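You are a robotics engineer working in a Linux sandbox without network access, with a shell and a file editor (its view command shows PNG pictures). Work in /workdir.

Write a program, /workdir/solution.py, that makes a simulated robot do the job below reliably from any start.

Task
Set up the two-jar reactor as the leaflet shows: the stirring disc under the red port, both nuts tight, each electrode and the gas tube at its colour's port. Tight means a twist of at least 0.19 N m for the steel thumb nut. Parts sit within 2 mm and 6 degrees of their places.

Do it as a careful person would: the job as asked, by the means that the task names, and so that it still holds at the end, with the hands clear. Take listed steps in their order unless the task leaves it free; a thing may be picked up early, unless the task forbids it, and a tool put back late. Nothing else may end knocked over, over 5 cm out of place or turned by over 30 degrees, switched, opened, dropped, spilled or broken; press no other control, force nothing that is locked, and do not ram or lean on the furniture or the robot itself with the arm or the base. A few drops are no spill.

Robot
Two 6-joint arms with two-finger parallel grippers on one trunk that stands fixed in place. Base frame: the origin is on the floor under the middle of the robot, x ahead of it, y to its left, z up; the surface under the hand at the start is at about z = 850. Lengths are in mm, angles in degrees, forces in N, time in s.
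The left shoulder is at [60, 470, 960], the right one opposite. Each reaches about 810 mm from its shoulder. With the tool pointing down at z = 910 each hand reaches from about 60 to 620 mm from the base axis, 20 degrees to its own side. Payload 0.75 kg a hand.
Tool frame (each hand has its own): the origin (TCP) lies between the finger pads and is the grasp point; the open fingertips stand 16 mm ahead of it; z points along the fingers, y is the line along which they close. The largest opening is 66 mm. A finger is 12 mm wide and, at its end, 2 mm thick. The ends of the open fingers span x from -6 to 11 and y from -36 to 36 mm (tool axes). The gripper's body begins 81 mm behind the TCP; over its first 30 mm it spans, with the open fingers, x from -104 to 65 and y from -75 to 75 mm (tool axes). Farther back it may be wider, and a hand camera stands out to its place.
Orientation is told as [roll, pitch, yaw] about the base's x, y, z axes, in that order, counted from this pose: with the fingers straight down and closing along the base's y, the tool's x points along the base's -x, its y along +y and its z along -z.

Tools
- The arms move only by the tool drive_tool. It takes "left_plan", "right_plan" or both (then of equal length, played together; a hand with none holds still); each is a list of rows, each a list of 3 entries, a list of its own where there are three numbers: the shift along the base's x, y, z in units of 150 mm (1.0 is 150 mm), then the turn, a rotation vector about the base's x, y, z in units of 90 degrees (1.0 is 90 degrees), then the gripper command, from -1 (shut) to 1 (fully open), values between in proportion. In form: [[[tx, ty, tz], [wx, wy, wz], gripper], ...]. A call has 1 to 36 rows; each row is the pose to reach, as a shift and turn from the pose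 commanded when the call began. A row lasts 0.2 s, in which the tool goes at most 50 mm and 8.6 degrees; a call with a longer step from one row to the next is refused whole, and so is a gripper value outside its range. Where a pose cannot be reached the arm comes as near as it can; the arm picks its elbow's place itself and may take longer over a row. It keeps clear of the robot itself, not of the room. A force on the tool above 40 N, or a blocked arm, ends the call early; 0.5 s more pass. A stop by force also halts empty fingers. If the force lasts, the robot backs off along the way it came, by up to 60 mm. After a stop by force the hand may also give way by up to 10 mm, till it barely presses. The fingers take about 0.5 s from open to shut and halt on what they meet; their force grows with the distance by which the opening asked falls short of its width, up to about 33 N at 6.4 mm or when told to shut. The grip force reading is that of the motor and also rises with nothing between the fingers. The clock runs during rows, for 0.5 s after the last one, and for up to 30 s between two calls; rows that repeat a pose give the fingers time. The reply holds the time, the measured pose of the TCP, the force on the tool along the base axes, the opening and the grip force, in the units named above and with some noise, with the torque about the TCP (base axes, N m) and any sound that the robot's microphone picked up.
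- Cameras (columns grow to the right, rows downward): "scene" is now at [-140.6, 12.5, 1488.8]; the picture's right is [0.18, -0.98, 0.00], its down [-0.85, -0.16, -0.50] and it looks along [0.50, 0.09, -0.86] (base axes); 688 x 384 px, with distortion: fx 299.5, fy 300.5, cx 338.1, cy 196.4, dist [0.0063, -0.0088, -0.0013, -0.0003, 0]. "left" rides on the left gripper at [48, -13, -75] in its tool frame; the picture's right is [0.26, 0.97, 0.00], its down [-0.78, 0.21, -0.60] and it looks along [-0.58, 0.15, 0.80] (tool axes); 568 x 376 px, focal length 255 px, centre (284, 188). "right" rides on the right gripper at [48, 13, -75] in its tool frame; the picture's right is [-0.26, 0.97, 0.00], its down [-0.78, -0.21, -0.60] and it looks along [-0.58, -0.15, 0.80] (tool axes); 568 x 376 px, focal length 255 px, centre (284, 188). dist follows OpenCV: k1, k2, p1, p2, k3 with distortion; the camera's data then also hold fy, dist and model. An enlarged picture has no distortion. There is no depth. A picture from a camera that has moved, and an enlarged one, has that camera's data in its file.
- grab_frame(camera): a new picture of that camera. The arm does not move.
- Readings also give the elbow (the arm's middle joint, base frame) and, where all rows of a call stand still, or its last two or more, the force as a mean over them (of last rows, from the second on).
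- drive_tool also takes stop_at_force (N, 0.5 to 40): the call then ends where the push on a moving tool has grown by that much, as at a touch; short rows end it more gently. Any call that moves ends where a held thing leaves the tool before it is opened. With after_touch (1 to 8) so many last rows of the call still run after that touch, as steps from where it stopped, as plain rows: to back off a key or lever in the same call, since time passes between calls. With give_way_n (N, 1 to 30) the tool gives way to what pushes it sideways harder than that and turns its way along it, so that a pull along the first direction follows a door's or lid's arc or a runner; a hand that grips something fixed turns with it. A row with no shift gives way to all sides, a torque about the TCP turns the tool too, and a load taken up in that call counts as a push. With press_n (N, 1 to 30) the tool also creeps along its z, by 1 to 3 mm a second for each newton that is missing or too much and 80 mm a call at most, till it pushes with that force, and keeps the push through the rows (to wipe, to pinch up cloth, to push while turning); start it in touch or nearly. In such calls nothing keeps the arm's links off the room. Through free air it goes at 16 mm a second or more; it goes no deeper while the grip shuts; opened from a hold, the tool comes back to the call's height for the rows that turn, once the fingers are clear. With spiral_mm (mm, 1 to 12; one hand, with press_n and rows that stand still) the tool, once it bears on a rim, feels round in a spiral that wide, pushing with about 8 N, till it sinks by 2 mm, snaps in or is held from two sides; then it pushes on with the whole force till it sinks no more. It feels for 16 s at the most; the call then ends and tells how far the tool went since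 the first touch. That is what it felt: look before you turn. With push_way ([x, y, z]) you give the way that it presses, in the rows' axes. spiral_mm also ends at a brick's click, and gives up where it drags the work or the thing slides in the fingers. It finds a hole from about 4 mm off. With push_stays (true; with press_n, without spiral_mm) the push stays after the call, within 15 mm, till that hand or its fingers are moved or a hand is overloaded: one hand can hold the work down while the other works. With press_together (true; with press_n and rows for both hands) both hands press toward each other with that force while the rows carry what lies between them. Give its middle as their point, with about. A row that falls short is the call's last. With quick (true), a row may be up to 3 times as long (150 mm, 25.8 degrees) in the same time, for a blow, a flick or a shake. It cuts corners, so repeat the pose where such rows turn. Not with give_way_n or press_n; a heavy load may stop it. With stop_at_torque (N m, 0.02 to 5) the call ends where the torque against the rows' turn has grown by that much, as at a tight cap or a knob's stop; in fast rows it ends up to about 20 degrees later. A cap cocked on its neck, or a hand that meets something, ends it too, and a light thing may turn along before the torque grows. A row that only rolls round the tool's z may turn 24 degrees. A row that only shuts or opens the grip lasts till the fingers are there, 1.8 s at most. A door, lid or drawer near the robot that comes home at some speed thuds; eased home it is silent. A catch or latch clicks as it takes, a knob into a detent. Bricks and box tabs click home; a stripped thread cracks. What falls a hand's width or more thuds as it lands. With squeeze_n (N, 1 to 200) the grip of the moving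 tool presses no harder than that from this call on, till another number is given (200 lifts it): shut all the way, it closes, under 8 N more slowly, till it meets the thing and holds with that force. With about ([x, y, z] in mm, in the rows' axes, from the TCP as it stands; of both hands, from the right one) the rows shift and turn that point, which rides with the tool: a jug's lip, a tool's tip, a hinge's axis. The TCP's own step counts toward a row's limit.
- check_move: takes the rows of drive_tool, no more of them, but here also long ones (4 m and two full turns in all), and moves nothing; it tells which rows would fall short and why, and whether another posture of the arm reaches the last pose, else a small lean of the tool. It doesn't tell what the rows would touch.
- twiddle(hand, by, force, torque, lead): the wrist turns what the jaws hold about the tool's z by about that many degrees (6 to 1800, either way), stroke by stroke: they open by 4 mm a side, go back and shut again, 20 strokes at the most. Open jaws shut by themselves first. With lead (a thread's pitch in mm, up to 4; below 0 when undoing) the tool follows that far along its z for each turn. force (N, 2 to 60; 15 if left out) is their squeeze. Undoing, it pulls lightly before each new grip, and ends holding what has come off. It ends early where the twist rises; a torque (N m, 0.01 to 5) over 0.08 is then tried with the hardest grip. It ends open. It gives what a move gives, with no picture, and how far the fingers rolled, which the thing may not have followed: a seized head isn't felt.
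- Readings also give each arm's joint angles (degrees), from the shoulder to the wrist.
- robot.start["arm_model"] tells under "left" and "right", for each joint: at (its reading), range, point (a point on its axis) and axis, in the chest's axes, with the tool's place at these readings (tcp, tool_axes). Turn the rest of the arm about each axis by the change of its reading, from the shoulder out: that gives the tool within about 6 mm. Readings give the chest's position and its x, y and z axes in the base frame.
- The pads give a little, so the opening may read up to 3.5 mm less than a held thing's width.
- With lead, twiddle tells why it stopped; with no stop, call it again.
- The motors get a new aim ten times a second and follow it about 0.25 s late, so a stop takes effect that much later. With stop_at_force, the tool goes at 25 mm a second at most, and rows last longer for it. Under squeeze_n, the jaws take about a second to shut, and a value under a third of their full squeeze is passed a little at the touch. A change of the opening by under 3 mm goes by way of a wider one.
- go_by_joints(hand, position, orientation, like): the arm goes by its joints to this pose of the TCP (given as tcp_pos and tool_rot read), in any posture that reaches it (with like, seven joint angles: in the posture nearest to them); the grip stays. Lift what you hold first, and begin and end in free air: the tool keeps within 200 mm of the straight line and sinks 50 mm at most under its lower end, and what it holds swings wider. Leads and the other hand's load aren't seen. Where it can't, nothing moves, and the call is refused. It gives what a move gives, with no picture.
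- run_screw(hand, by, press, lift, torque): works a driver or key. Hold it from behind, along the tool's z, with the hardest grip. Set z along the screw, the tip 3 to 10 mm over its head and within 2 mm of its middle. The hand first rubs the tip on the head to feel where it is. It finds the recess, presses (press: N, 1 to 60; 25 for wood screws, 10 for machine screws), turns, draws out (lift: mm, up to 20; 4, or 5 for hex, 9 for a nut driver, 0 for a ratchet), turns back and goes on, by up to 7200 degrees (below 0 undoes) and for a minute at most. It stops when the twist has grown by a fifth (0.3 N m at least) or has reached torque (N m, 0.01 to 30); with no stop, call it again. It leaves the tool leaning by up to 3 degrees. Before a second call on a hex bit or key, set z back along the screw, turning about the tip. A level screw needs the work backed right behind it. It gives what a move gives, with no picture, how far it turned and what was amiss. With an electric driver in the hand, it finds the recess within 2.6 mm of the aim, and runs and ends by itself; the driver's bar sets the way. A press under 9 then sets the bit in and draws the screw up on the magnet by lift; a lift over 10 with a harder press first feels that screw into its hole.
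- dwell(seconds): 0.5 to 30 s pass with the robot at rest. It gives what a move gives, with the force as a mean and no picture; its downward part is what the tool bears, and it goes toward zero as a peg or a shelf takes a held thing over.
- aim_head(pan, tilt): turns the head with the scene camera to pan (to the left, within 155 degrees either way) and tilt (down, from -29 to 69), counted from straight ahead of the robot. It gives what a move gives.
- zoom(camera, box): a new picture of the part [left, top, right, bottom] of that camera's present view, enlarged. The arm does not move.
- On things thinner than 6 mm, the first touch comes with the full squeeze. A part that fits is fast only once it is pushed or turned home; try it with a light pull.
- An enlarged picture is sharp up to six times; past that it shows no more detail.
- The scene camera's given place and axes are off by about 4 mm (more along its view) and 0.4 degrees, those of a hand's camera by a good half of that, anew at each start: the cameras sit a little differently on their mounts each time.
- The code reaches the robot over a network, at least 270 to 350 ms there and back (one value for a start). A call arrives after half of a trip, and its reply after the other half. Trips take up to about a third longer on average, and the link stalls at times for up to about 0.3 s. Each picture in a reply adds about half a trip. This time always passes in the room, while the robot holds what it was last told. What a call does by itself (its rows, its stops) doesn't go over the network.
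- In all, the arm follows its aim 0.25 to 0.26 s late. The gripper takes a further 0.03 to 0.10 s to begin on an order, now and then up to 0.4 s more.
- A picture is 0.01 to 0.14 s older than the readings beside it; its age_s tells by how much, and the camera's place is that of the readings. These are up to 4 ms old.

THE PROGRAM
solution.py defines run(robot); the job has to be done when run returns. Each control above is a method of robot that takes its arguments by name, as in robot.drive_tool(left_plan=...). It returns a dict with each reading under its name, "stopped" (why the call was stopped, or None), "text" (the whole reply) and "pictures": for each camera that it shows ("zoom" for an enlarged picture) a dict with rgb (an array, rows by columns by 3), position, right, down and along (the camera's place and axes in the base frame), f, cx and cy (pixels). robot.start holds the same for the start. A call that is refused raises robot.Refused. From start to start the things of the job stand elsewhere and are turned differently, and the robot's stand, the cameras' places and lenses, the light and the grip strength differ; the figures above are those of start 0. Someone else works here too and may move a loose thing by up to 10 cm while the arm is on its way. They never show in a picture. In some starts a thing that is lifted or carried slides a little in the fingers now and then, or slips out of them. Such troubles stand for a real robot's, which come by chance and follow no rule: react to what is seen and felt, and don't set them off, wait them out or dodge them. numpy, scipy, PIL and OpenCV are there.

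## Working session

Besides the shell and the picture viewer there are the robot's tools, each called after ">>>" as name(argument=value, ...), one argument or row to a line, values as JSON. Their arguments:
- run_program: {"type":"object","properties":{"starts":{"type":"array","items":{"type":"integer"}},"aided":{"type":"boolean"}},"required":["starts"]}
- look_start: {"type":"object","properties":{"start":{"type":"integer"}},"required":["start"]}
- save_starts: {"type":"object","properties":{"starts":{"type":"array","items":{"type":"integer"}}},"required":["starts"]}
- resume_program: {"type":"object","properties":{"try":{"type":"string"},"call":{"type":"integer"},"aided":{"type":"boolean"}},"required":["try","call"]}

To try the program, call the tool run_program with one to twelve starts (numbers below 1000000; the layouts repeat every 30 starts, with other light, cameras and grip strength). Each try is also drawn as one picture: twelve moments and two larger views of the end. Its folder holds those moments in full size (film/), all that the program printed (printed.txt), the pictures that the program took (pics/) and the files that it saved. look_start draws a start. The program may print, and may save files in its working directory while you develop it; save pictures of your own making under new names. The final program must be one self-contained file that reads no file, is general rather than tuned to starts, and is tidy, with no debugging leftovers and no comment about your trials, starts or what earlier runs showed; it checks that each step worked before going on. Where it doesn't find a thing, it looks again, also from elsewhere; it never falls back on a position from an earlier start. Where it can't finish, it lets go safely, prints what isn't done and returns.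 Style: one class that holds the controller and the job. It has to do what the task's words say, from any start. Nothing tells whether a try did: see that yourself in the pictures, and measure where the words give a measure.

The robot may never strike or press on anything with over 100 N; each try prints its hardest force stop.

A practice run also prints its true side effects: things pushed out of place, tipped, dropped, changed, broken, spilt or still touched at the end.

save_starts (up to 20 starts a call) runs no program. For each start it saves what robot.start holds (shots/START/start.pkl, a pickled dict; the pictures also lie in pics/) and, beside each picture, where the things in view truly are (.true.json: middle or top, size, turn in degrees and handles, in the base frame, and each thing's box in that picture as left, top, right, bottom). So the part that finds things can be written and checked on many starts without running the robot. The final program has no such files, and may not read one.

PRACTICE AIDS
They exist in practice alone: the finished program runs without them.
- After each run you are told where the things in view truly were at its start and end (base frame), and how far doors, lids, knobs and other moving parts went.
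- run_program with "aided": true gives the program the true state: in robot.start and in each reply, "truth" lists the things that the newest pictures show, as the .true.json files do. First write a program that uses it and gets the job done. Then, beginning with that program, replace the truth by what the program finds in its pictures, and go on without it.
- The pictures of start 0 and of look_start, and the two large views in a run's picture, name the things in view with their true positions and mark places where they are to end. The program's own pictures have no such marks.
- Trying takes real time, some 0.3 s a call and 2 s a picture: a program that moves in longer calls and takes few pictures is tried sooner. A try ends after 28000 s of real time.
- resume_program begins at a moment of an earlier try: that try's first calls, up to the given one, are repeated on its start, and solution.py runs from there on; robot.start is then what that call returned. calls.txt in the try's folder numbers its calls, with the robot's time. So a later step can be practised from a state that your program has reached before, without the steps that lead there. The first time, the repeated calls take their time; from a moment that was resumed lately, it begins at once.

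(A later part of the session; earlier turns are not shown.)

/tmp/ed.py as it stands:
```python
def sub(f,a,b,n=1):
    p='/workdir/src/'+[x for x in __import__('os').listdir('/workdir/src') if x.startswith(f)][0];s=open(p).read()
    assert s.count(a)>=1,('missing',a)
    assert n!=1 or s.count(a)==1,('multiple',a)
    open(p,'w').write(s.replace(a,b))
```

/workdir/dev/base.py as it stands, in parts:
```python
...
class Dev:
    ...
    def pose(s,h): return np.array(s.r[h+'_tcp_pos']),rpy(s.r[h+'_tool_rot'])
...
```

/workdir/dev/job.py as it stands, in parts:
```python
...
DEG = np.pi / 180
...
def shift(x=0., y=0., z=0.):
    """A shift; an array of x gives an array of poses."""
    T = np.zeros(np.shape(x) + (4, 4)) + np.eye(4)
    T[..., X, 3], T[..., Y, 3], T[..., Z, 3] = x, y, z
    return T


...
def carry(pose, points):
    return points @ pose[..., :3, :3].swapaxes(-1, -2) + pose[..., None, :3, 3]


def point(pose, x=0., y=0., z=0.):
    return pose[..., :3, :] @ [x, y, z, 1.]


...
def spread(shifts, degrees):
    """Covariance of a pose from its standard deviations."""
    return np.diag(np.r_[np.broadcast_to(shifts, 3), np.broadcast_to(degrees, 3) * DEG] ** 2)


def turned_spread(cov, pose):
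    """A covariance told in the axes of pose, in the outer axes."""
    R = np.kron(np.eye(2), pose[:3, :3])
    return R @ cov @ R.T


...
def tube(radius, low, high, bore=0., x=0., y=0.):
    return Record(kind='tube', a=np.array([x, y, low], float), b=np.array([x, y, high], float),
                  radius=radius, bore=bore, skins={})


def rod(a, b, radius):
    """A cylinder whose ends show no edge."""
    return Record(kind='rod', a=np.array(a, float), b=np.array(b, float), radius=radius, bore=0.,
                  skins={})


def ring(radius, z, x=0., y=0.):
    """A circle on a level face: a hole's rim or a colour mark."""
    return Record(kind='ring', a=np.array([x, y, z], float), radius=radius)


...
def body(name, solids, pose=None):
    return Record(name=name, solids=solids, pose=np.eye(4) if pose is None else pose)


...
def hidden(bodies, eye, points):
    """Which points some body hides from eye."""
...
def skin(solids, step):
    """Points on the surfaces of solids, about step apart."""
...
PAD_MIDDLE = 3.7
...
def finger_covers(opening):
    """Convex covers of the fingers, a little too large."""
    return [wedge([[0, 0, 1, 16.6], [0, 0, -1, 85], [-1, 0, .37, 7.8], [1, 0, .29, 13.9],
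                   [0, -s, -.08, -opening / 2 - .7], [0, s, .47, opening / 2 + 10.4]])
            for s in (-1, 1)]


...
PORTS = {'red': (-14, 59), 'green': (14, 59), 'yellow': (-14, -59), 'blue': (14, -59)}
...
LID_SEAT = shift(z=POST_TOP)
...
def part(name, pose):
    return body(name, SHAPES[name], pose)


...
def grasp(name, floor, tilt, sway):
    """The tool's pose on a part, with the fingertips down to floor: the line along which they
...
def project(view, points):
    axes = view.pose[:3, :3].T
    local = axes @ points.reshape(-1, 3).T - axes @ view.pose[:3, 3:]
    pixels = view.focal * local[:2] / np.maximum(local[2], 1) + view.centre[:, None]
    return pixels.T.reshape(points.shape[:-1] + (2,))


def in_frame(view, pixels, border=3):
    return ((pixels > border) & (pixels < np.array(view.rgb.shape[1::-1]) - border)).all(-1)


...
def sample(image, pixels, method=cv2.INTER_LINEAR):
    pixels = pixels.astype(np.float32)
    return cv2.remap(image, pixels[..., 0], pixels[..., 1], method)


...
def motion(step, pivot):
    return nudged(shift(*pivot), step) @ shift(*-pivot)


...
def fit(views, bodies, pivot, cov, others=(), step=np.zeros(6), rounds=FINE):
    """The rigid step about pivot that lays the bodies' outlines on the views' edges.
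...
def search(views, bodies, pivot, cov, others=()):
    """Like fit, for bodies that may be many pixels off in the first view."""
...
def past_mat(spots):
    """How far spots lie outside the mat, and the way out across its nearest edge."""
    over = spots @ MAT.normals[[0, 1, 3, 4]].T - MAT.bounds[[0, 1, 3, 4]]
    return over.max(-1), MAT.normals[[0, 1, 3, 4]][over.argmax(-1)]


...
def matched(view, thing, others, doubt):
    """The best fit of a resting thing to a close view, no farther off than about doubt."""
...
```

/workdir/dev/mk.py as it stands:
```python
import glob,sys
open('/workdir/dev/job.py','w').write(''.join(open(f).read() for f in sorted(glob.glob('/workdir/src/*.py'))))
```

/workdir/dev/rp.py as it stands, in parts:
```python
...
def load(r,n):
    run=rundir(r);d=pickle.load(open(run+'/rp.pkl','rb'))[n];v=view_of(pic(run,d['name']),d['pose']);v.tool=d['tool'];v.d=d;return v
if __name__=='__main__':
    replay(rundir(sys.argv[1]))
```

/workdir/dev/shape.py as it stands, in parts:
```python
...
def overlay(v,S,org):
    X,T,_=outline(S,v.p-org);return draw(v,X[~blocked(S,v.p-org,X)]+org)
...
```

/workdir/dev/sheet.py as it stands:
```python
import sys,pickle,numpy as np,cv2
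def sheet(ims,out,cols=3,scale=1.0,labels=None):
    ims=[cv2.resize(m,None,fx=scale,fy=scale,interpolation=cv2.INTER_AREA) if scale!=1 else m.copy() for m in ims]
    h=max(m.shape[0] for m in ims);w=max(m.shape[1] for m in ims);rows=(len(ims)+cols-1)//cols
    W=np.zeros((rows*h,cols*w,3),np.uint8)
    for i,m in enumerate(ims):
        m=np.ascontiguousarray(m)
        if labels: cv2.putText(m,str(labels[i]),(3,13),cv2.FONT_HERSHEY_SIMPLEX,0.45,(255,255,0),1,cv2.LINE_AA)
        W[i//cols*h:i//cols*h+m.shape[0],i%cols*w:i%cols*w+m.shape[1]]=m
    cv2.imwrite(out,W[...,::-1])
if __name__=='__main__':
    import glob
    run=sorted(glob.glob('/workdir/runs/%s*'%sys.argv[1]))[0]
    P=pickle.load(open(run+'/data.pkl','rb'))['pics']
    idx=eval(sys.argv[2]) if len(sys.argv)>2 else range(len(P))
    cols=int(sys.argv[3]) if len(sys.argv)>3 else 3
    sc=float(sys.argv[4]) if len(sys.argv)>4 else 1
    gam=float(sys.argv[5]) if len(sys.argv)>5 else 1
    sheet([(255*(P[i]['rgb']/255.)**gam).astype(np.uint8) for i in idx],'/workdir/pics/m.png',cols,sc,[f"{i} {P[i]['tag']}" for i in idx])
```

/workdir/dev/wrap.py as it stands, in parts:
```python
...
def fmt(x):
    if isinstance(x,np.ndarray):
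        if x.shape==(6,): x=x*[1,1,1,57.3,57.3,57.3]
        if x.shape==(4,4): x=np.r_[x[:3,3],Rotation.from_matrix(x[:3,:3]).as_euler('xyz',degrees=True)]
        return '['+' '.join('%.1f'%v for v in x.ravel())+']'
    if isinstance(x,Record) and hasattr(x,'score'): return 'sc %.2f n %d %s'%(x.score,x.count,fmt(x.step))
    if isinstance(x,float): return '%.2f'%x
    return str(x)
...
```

View /workdir/pics/m.png

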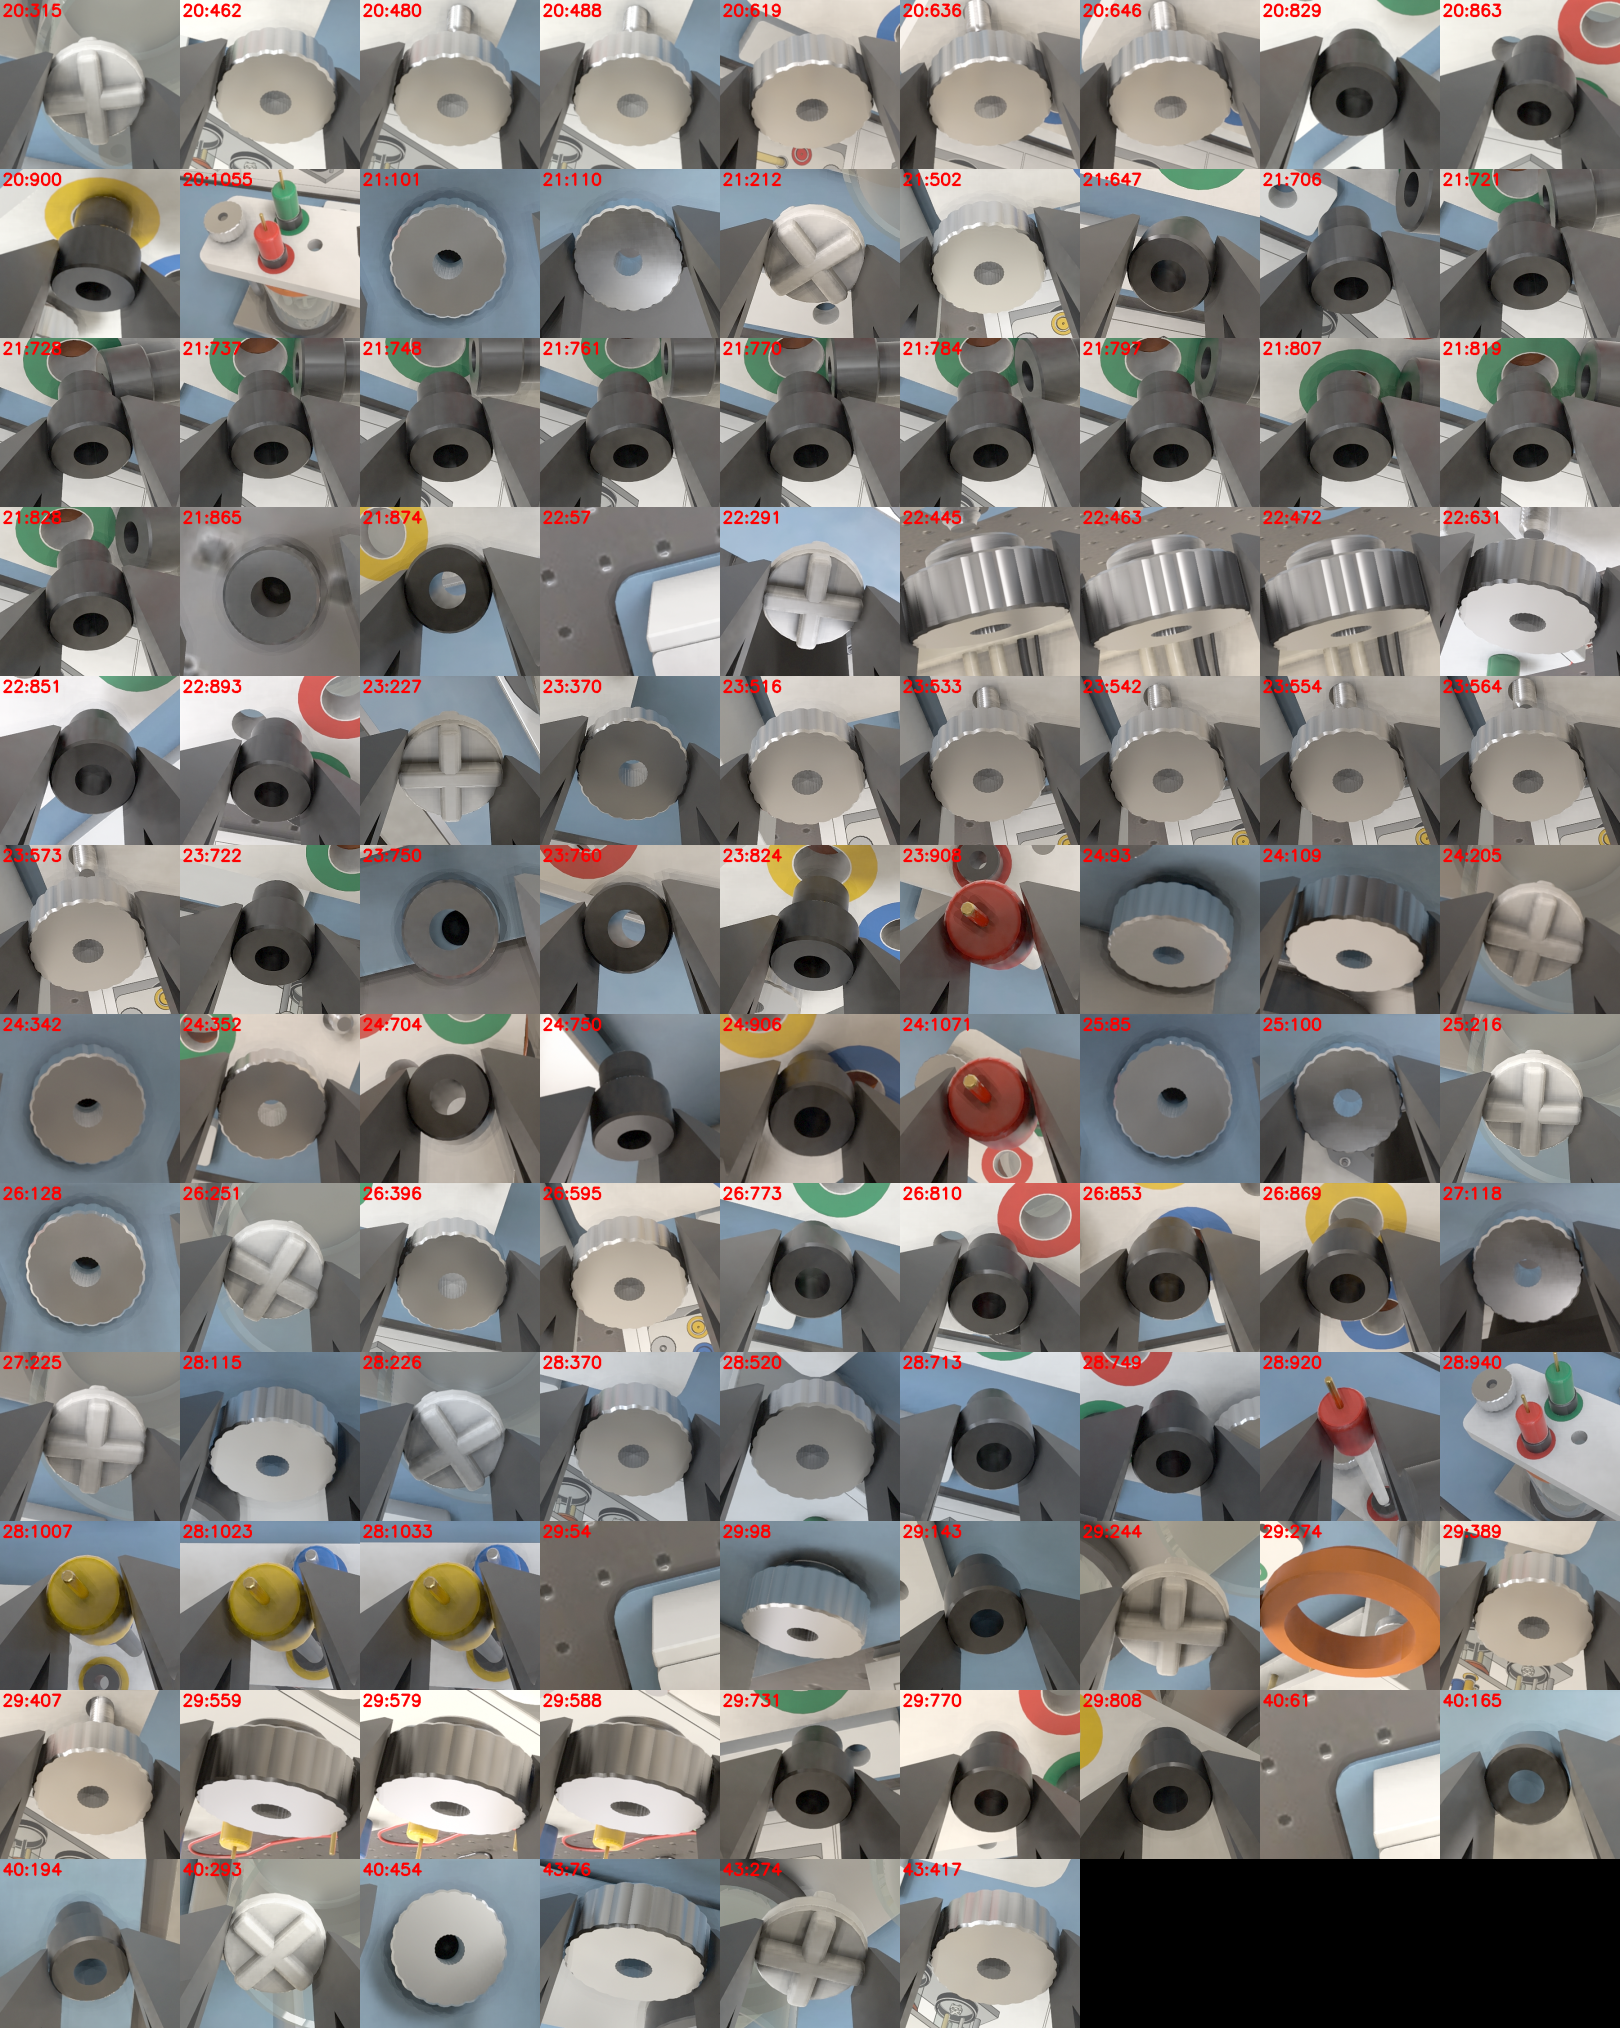

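```bash
cd /workdir/dev; cp -r ../runs/039_start* /workdir/keep/ 2>/dev/null; du -sh /workdir/keep; cat > t_cock3.py <<'E'
from rp import *
from sheet import sheet
B=[(20,829),(20,863),(20,900),(21,647),(21,706),(21,721),(21,874),(22,851),(22,893),(23,722),(23,760),(23,824),(24,704),(24,745),(24,750),(24,906),(26,773),(26,810),(26,853),(26,869),(28,713),(28,749),(29,143),(29,731),(29,770),(29,808),(40,165),(40,194)]
def get(r,n,w=14.5):
    v=load('039_start%d'%r,n);v.covers=[body('fingers',finger_covers(w),v.tool)];v.id='%d:%d'%(r,n);return v
def fit_(v,thing,c):
    tool=v.tool;pivot=point(tool,PAD_MIDDLE,0,10)
    f=search([v],[thing],pivot,turned_spread(spread(*c),tool));f.pose=motion(f.step,pivot)@thing.pose;f.h=inv(tool)@f.pose;return f
def tell(f): return '%.2f n%d cock %5.1f tilt %5.1f head %s'%(f.score,f.count,np.arcsin(f.h[1,2])/DEG,np.arcsin(f.h[0,2])/DEG,fmt(point(f.h,z=14)))
if __name__=='__main__':
    ims=[];T={}
    for r,n in B:
        v=get(r,n)
        A=[(fit_(v,part('bushing',v.tool@inv(grasp('bushing',10.2,t*DEG,0))),((1.5,.4,1.5),(1,3,.7))),t) for t in range(-40,41,10)]
        a,t=max(A,key=lambda a:a[0].score)
        if r==24 and n in(745,750): t=25
        if (r,n)==(21,647): t=0
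        T[r,n]=t
        b=fit_(v,part('bushing',v.tool@inv(grasp('bushing',10.2,t*DEG,0))),((2,1.2,2),(9,7,3)))
        print(v.id,t,tell(a),'|',tell(b),flush=True)
        m=overlay(v,[part('bushing',b.pose)]);m=(255*(m/255.)**.6).astype(np.uint8)[:,84:484].copy();cv2.putText(m,v.id,(5,35),0,1.2,(255,0,0),3);ims.append(m)
    pickle.dump(T,open('tilts39.pkl','wb'))
    sheet(ims,'/workdir/pics/m.png',7,.65)
E
python3 t_cock3.py
```

```text
678M	/workdir/keep
20:829 -30 0.38 n64 cock  -0.0 tilt  29.4 head [0.9 -0.1 12.8] | 0.42 n66 cock  -3.5 tilt  30.2 head [-0.4 1.4 11.9]
20:863 10 0.46 n66 cock   0.0 tilt -11.0 head [4.2 0.3 12.4] | 0.58 n67 cock  -0.4 tilt -13.6 head [4.2 0.5 12.6]
20:900 30 0.64 n78 cock  -0.3 tilt -31.3 head [5.5 0.4 13.3] | 0.69 n79 cock  -0.3 tilt -31.9 head [5.4 0.5 13.8]
21:647 0 0.51 n62 cock  -0.0 tilt  10.1 head [1.0 -0.1 11.7] | 0.70 n65 cock  -9.0 tilt   0.4 head [2.1 0.5 10.9]
21:706 20 0.50 n71 cock   0.0 tilt -19.3 head [3.4 -0.1 12.6] | 0.56 n71 cock  -1.0 tilt -21.3 head [3.3 -0.3 12.8]
21:721 20 0.55 n71 cock   0.1 tilt -19.2 head [3.5 -0.1 12.4] | 0.61 n71 cock  -1.3 tilt -20.7 head [3.2 -0.4 12.9]
21:874 -20 0.83 n59 cock   0.1 tilt  21.0 head [3.9 -0.1 13.7] | 0.83 n55 cock   0.7 tilt  20.6 head [3.9 -0.1 13.6]
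22:851 0 0.65 n60 cock  -0.1 tilt  -1.7 head [3.8 0.1 12.1] | 0.74 n63 cock   0.3 tilt  -3.4 head [4.2 0.0 11.6]
22:893 10 0.61 n64 cock   0.0 tilt -10.8 head [3.4 0.2 12.2] | 0.60 n67 cock   0.7 tilt -12.7 head [3.7 0.2 11.8]
23:722 10 0.62 n67 cock  -0.0 tilt -12.0 head [3.6 0.1 12.5] | 0.64 n67 cock  -1.0 tilt -13.0 head [3.9 0.1 12.0]
23:760 -20 0.79 n57 cock  -0.0 tilt  21.0 head [2.8 -0.1 13.1] | 0.79 n57 cock   2.7 tilt  21.9 head [3.2 -0.2 11.9]
23:824 20 0.59 n73 cock   0.0 tilt -21.1 head [5.0 -0.1 13.4] | 0.59 n74 cock  -1.0 tilt -21.3 head [4.9 0.0 13.5]
24:704 -30 0.75 n65 cock   0.1 tilt  28.8 head [2.3 -0.2 12.9] | 0.73 n53 cock   2.0 tilt  29.1 head [1.9 -0.4 13.4]
24:745 25 0.37 n54 cock  -0.0 tilt  29.9 head [4.3 -0.1 14.6] | 0.58 n81 cock  10.2 tilt -22.6 head [4.7 0.6 13.2]
24:750 25 0.33 n54 cock  -0.0 tilt  29.9 head [4.3 -0.0 14.7] | 0.68 n81 cock  10.7 tilt -25.7 head [4.5 0.6 13.7]
24:906 0 0.54 n63 cock   0.1 tilt  -1.4 head [3.0 0.2 11.1] | 0.59 n63 cock   0.5 tilt  -2.8 head [3.3 0.2 10.6]
26:773 0 0.69 n61 cock  -0.1 tilt   0.8 head [3.7 0.1 11.4] | 0.66 n61 cock  -0.3 tilt   0.8 head [3.7 0.1 11.3]
26:810 10 0.67 n64 cock  -0.1 tilt  -8.3 head [1.9 0.2 11.5] | 0.66 n65 cock  -0.0 tilt  -8.2 head [1.9 0.2 11.4]
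26:853 0 0.53 n65 cock  -0.0 tilt  -1.1 head [3.1 -0.2 10.8] | 0.57 n65 cock  -1.5 tilt  -4.6 head [3.1 -0.2 11.4]
26:869 0 0.56 n64 cock  -0.1 tilt  -1.8 head [3.2 -0.2 11.0] | 0.57 n63 cock  -1.6 tilt  -4.9 head [2.9 -0.2 11.7]
28:713 -30 0.34 n55 cock   0.0 tilt  31.3 head [1.0 -0.0 12.8] | 0.40 n64 cock   1.0 tilt  32.1 head [1.1 0.5 12.6]
28:749 10 0.37 n62 cock  -0.3 tilt  -9.9 head [2.8 0.2 12.2] | 0.53 n61 cock  -0.6 tilt  -9.7 head [3.0 0.4 12.0]
29:143 10 0.56 n71 cock   0.1 tilt  -9.3 head [6.8 0.2 14.7] | 0.63 n70 cock   2.0 tilt  -8.0 head [6.6 0.0 14.9]
29:731 10 0.57 n64 cock  -0.0 tilt -10.7 head [3.8 0.3 12.5] | 0.55 n67 cock   0.2 tilt -12.9 head [4.3 0.3 12.0]
29:770 10 0.57 n65 cock  -0.1 tilt  -9.4 head [4.6 0.3 12.6] | 0.62 n66 cock  -0.9 tilt  -9.5 head [4.4 0.6 13.2]
29:808 10 0.56 n65 cock   0.1 tilt  -9.9 head [4.3 -0.1 13.2] | 0.67 n65 cock   0.1 tilt  -8.3 head [4.9 0.0 12.5]
40:165 0 0.58 n64 cock   0.0 tilt   0.2 head [3.5 0.2 12.2] | 0.53 n68 cock  -1.1 tilt   5.2 head [3.2 0.3 12.1]
40:194 -20 0.37 n58 cock  -0.1 tilt  20.6 head [1.3 0.1 12.9] | 0.37 n55 cock   1.2 tilt  24.0 head [1.7 -0.0 13.1]
```

View /workdir/pics/m.png

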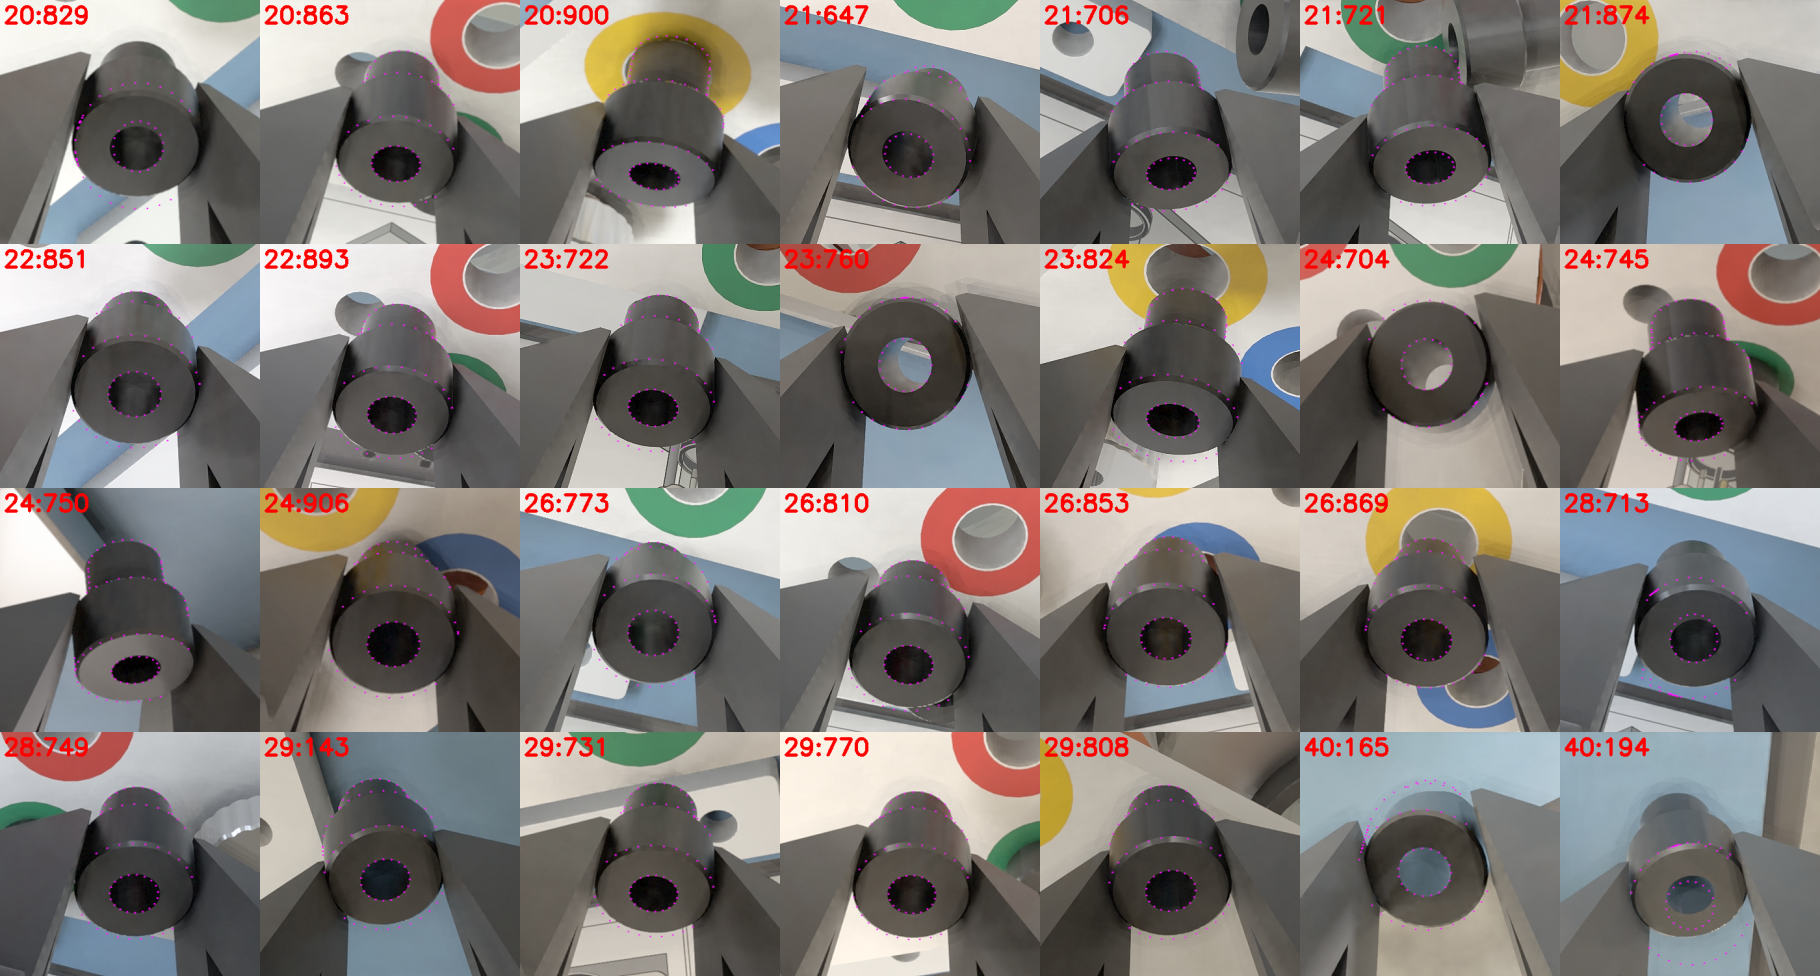

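```bash
cd /workdir/dev; cat > t_cock4.py <<'E'
from t_cock3 import *
T=pickle.load(open('tilts39.pkl','rb'));T[20,829]=5;T[28,713]=5;T[40,165]=-10;T[40,194]=10
def shape(p): 
    rs,z0,rh,z1,z2,rt,rb=p
    return [tube(rs,z0,z1),tube(rh,z1,z2),ring(rb,18)]+([ring(rt,18)] if rt else [])
V=[get(*k) for k in B]
def ev(sol,show=False):
    S=[];ims=[]
    for k,v in zip(B,V):
        f=fit_(v,body('bushing',sol,v.tool@inv(grasp('bushing',10.2,T[k]*DEG,0))),((2,1.2,2),(9,7,3)));S.append(f)
        if show:
            print(v.id,T[k],tell(f));m=overlay(v,[body('b',sol,f.pose)]);m=(255*(m/255.)**.6).astype(np.uint8)[:,84:484].copy();cv2.putText(m,v.id,(5,35),0,1.2,(255,0,0),3);ims.append(m)
    if show: sheet(ims[:12],'/workdir/pics/m.png',4,1.1)
    s=np.array([f.score for f in S]);return '%.3f min %.2f'%(s.mean(),s.min())
if __name__=='__main__':
  for p in [(5.3,0,8,9,18,0,3.2),(5.3,0,8,9,17.3,0,3.2),(5.3,0,8,9,17.3,7.3,3.2),(5.3,.7,8,9,17.3,7.3,3.2),(5.3,.7,7.9,9,17.3,7.3,3.2),(5.3,.7,7.9,9,17.3,7.3,3.3),(5.2,.7,7.9,9,17.4,7.4,3.3),(5.3,1.2,7.9,9,17.4,7.4,3.3),(5.3,.7,7.9,9,17,0,3.3)]:
    print(p,ev(shape(p)),flush=True)
E
python3 t_cock4.py; python3 -c "
from t_cock3 import *
ims=[(255*(get(*k).rgb/255.)**.5).astype(np.uint8)[:,124:444] for k in ((24,750),(20,900),(23,722))]
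sheet(ims,'/workdir/pics/m.png',3,2)"
```

```text
(5.3, 0, 8, 9, 18, 0, 3.2) 0.638 min 0.53
(5.3, 0, 8, 9, 17.3, 0, 3.2) 0.729 min 0.53
(5.3, 0, 8, 9, 17.3, 7.3, 3.2) 0.663 min 0.56
(5.3, 0.7, 8, 9, 17.3, 7.3, 3.2) 0.638 min 0.54
(5.3, 0.7, 7.9, 9, 17.3, 7.3, 3.2) 0.683 min 0.54
(5.3, 0.7, 7.9, 9, 17.3, 7.3, 3.3) 0.670 min 0.51
(5.2, 0.7, 7.9, 9, 17.4, 7.4, 3.3) 0.752 min 0.59
(5.3, 1.2, 7.9, 9, 17.4, 7.4, 3.3) 0.744 min 0.60
(5.3, 0.7, 7.9, 9, 17, 0, 3.3) 0.699 min 0.55
```

View /workdir/pics/m.png

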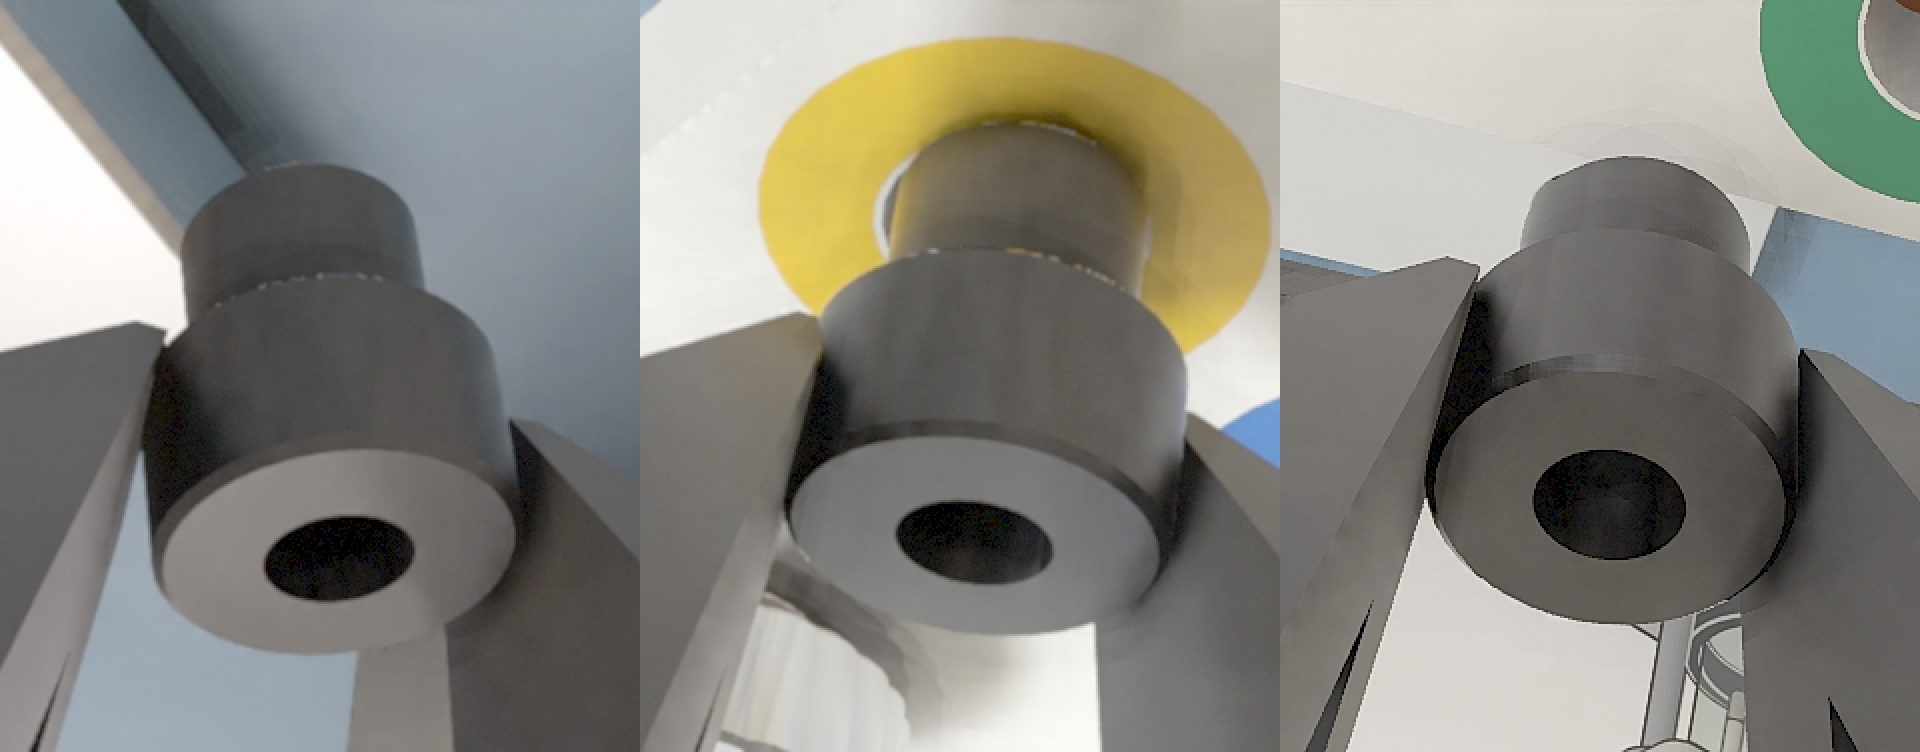

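```bash
cd /workdir/dev; cat > t_cock5.py <<'E'
from t_cock4 import *
def shape(p): 
    rs,z0,rh,z1,z2,rt,rb=p
    return [tube(rs,z0,z1),tube(rh,z1,z2),rod((0,0,z2),(0,0,18),rt),ring(rt,18),ring(rb,18)]
p=np.array([5.25,.5,8,9,17.4,7.4,3.25]);sol=shape(p)
F=[fit_(v,body('bushing',sol,v.tool@inv(grasp('bushing',10.2,T[k]*DEG,0))),((2,1.2,2),(9,7,3))) for k,v in zip(B,V)]
def sc(p):
    sol=shape(p);s=[]
    for v,f in zip(V,F):
        pivot=point(v.tool,PAD_MIDDLE,0,10)
        s.append(fit([v],[body('b',sol,f.pose)],pivot,spread(2,6)).score)
    return np.mean(s)
best=sc(p);print(best)
for d in (.2,.1,.05):
  for rep in range(2):
    for i in (0,1,3,4,5,6):
        for s in (-1,1):
            while True:
                q=p.copy();q[i]+=s*d*(2 if i in(1,3) else 1);x=sc(q)
                if x>best+.001: best,p=x,q
                else: break
    print(np.round(p,2).tolist(),best,flush=True)
E
python3 t_cock5.py
```

```text
0.7514170420135085
[5.45, 0.1, 8.0, 9.4, 17.4, 7.6, 3.25] 0.8092437588608129
[5.25, 0.5, 8.0, 9.4, 17.4, 7.6, 3.25] 0.8488168046018668
[5.45, 0.7, 8.0, 9.4, 17.4, 7.5, 3.25] 0.8684092053541003
[5.45, 0.7, 8.0, 9.4, 17.4, 7.5, 3.25] 0.8684092053541003
[5.45, 0.7, 8.0, 9.4, 17.4, 7.5, 3.25] 0.8684092053541003
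[5.45, 0.7, 8.0, 9.4, 17.4, 7.5, 3.25] 0.8684092053541003
```

```bash
cd /workdir/dev; cat ed.py; cat > e1.py <<'E'
from ed import sub
sub('b',"""    'bushing': [tube(5.3, 0, 9), tube(8, 9, 18), ring(3.2, 18)],""","""    'bushing': [tube(5.45, .6, 9.4), tube(8, 9.4, 17.4), rod((0, 0, 17.4), (0, 0, 18), 7.5),
                ring(7.5, 18), ring(3.25, 18)],""")
E
python3 e1.py; python3 mk.py; cat > t_scanb.py <<'E'
from rp import *
from multiprocessing import Pool
def stats(v,thing,others=()):
    p=carry(thing.pose,skin(thing.solids,1.2));u=project(v,p);ok=in_frame(v,u);ok[ok]=~hidden([thing,*others,*v.covers],v.pose[:3,3],p[ok])
    if ok.sum()<5: return np.zeros((1,3))
    return sample(v.rgb,u[ok][None])[0].astype(float)
def do(run):
    out=[];D=pickle.load(open(run+'/rp.pkl','rb'));r=os.path.basename(run)
    for n,d in D.items():
        if 'zoom' not in d['name']: continue
        v=load(r,n)
        if v.focal<1000: continue
        ray=v.pose[:3,:3]@np.r_[(np.array([284,188])-v.centre)/v.focal,1];eye=v.pose[:3,3]
        best=None
        for z in (0,-6,3,93,102):
            if eye[2]<z+90: continue
            at=eye+ray*(z+9-eye[2])/ray[2];over=past_mat(at)[0]
            if z==0 and over>3 or z==-6 and over<0 or z==3 and not(92<at[0]<112 and abs(at[1])<60) or z>50 and (abs(at[0])>30 or abs(at[1])>110): continue
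            f=matched(v,part('bushing',shift(*at[:2],z)),[],3)
            if best is None or f.score>best.score: best=f
        if best and best.score>.3: out.append((r,n,best.score,best.count,best.pose,stats(v,part('bushing',best.pose))))
    return out
if __name__=='__main__':
    out=sum(Pool(2).map(do,sorted(glob.glob('/workdir/runs/039*')),1),[]);pickle.dump(out,open('scanb.pkl','wb'));print(len(out))
E
time python3 t_scanb.py
```

```text
def sub(f,a,b,n=1):
    p='/workdir/src/'+[x for x in __import__('os').listdir('/workdir/src') if x.startswith(f)][0];s=open(p).read()
    assert s.count(a)>=1,('missing',a)
    assert n!=1 or s.count(a)==1,('multiple',a)
    open(p,'w').write(s.replace(a,b))
391
real	2m12.672s
user	4m8.124s
sys	0m6.130s
```

```bash
cd /workdir/dev; cat > t_scanb2.py <<'E'
from rp import *
from sheet import sheet
out=pickle.load(open('scanb.pkl','rb'));out.sort(key=lambda o:-o[2])
def dark(c): return ((c.max(1)<130)&(np.ptp(c,axis=1)<35)).mean()
print(np.histogram([o[2] for o in out],np.arange(.3,1.01,.05))[0])
sel=[o for o in out if o[2]>.42 and not(o[2]>.8 and dark(o[5])>.9)]
print(len(sel));ims=[]
for r,n,s,c,pose,col in sel:
    v=load(r,n);u=project(v,point(pose,z=12)[None])[0];k=v.focal/norm(point(pose)-point(v.pose))
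    M=np.array([[4/k,0,60-4/k*u[0]],[0,4/k,66-4/k*u[1]]]);m=cv2.warpAffine(v.rgb,M,(120,120),flags=cv2.INTER_AREA);m=(255*(m/255.)**.7).astype(np.uint8)
    m[:24]=255;cv2.putText(m,'%s:%d'%(r[-2:],n),(2,10),0,.38,(0,0,0),1);cv2.putText(m,'%.2f d%.2f z%d'%(s,dark(col),pose[2,3]),(2,21),0,.38,(200,0,0),1);ims.append(m)
sheet(ims,'/workdir/pics/m.png',16,1)
E
python3 t_scanb2.py
```

```text
[101  75  43  22  13   2   1   5   7   7  14  33  51  17]
85
```

View /workdir/pics/m.png

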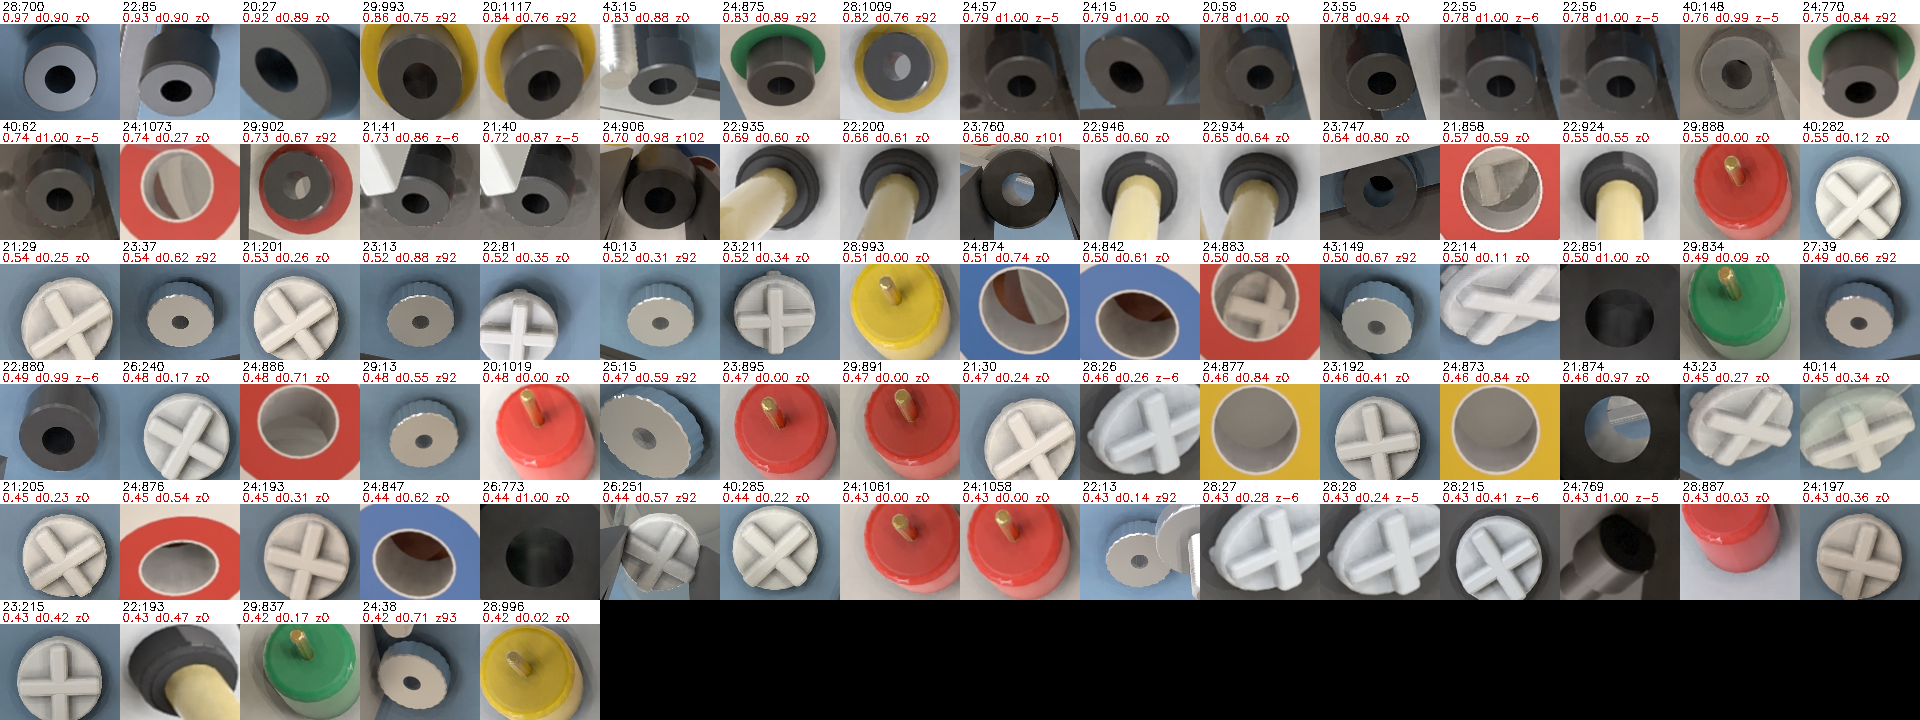

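```bash
cd /workdir/dev; cat > t_fb.py <<'E'
from t_scanb import *
from sheet import sheet
def dark(c): return ((c.max(1)<130)&(np.ptp(c,axis=1)<35)).mean()
lid=part('lid',LID_SEAT)
for r,ns in (('24',(842,847,873,874,876,877,883,886,892,1073)),('21',(848,858))):
  for n in ns:
    v=load('039_start'+r,n);row=[]
    for c,at in PORTS.items():
      for z in (93,102):
        seat=shift(*at,z)
        if not in_frame(v,project(v,point(seat,z=12)[None]),40)[0]: continue
        f=search([v],[part('bushing',seat)],point(seat),spread((2,2,2.5),(2,2,.5)),[lid]);f.pose=motion(f.step,point(seat))@seat
        row.append('%s%d %.2f d%.2f'%(c,z,f.score,dark(stats(v,part('bushing',f.pose),[lid]))))
    print(r,n,row)
# nut vs bushing
for n in (445,448,660,663):
    v=load('039_start40',n);ray=v.pose[:3,:3]@np.r_[(np.array([284,188])-v.centre)/v.focal,1];eye=v.pose[:3,3];at=eye+ray*(6.5-eye[2])/ray[2]
    f=matched(v,part('nut',shift(*at[:2],0)),[],3);g=matched(v,part('bushing',f.pose),[],3);print(n,fmt(at),'nut %.2f bush %.2f'%(f.score,g.score))
E
python3 t_fb.py; cat tl.py; python3 tl.py 039_start24 750 850 | head -60
```

```text
24 842 ['yellow93 0.26 d0.61', 'blue93 0.30 d0.40', 'blue102 0.31 d0.34']
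24 847 ['blue93 0.30 d0.39', 'blue102 0.30 d0.33']
24 873 ['yellow93 0.31 d0.37', 'yellow102 0.39 d0.33']
24 874 ['blue93 0.33 d0.35', 'blue102 0.41 d0.31']
24 876 ['red93 0.38 d0.36', 'red102 0.29 d0.29', 'green93 0.95 d0.98', 'green102 0.73 d0.87']
24 877 ['yellow93 0.31 d0.40', 'yellow102 0.42 d0.32']
24 883 ['red93 0.44 d0.16', 'red102 0.46 d0.13']
24 886 ['red93 0.41 d0.40', 'red102 0.40 d0.34']
24 892 ['red93 0.38 d0.17', 'red102 0.45 d0.34', 'green93 0.76 d1.00', 'green102 0.47 d1.00']
24 1073 ['red93 0.33 d0.32', 'red102 0.43 d0.11', 'green93 0.12 d0.76', 'green102 0.16 d0.73']
21 848 ['red93 0.43 d0.34', 'red102 0.40 d0.30', 'green93 0.90 d0.97']
21 858 ['red93 0.43 d0.33', 'red102 0.53 d0.16', 'green93 0.94 d0.95', 'green102 0.70 d0.90']
445 [96.3 288.9 6.5] nut 0.40 bush 0.96
448 [95.8 289.7 6.5] nut 0.39 bush 0.91
660 [96.0 285.8 6.5] nut 0.37 bush 0.93
663 [96.8 287.6 6.5] nut 0.27 bush 0.87
"""timeline of a run: pictures with the TCP in the base frame"""
import sys,glob,json,os
from wrap import *
run=sorted(glob.glob('/workdir/runs/%s*'%sys.argv[1]),key=len)[0]
lo,hi=(int(sys.argv[2]),int(sys.argv[3])) if len(sys.argv)>3 else (0,99999)
calls=[l.split() for l in open(run+'/calls.txt')]
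pc=[c for c in calls if c[3] in('zoom','grab_frame')]
fs=sorted([f for f in glob.glob(run+'/pics/*.json') if not os.path.basename(f).startswith('000')],key=lambda f:int(os.path.basename(f).split('_')[0]))
side=1;prev=0;out=[]
for c,f in zip(pc,fs):
    n,k=os.path.basename(f)[:-5].split('_');j=json.load(open(f))
    if k!='zoom': side=SIDES[k]
    T=told_pose(j)@inv(camera_mount(side));d=int(c[0])-prev-1;prev=int(c[0])
    if lo<=int(n)<=hi:
        if d: out.append('\n+%d c%s %ss (%d %d %d) '%(d,c[0],c[1].split('.')[0],*T[:3,3]))
        out.append(n+k[0]+' ')
print(''.join(out).replace('\n',' | '))
 | +3 c691 1168s (351 -10 924) 750z  | +5 c697 1190s (268 419 1052) 756l 757z 758z 759z 760z 761z 762z 763z 764z  | +1 c707 1203s (266 306 1047) 766l 767z 768z 769z 770z 771z 772z 773z 774z  | +1 c717 1217s (205 367 1052) 776l 777z 778z 779z 780z 781z 782z 783z 784z  | +1 c727 1234s (148 7 1038) 787l 788z 789z 790z 791z 792z 793z 794z 795z  | +2 c738 1256s (381 -113 1043) 798r 799z 800z 801z 802z 803z 804z 805z 806z  | +2 c749 1277s (258 -295 1050) 809r 810z 811z 812z 813z 814z 815z 816z 817z  | +2 c760 1299s (266 363 1051) 821l 822z 823z 824z 825z 826z 827z 828z 829z  | +1 c770 1314s (265 479 1050) 831l 832z 833z 834z 835z 836z 837z 838z 839z  | +1 c780 1332s (327 65 1039) 841l 842z 843z 844z 845z 846z 847z 848z 849z 
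```

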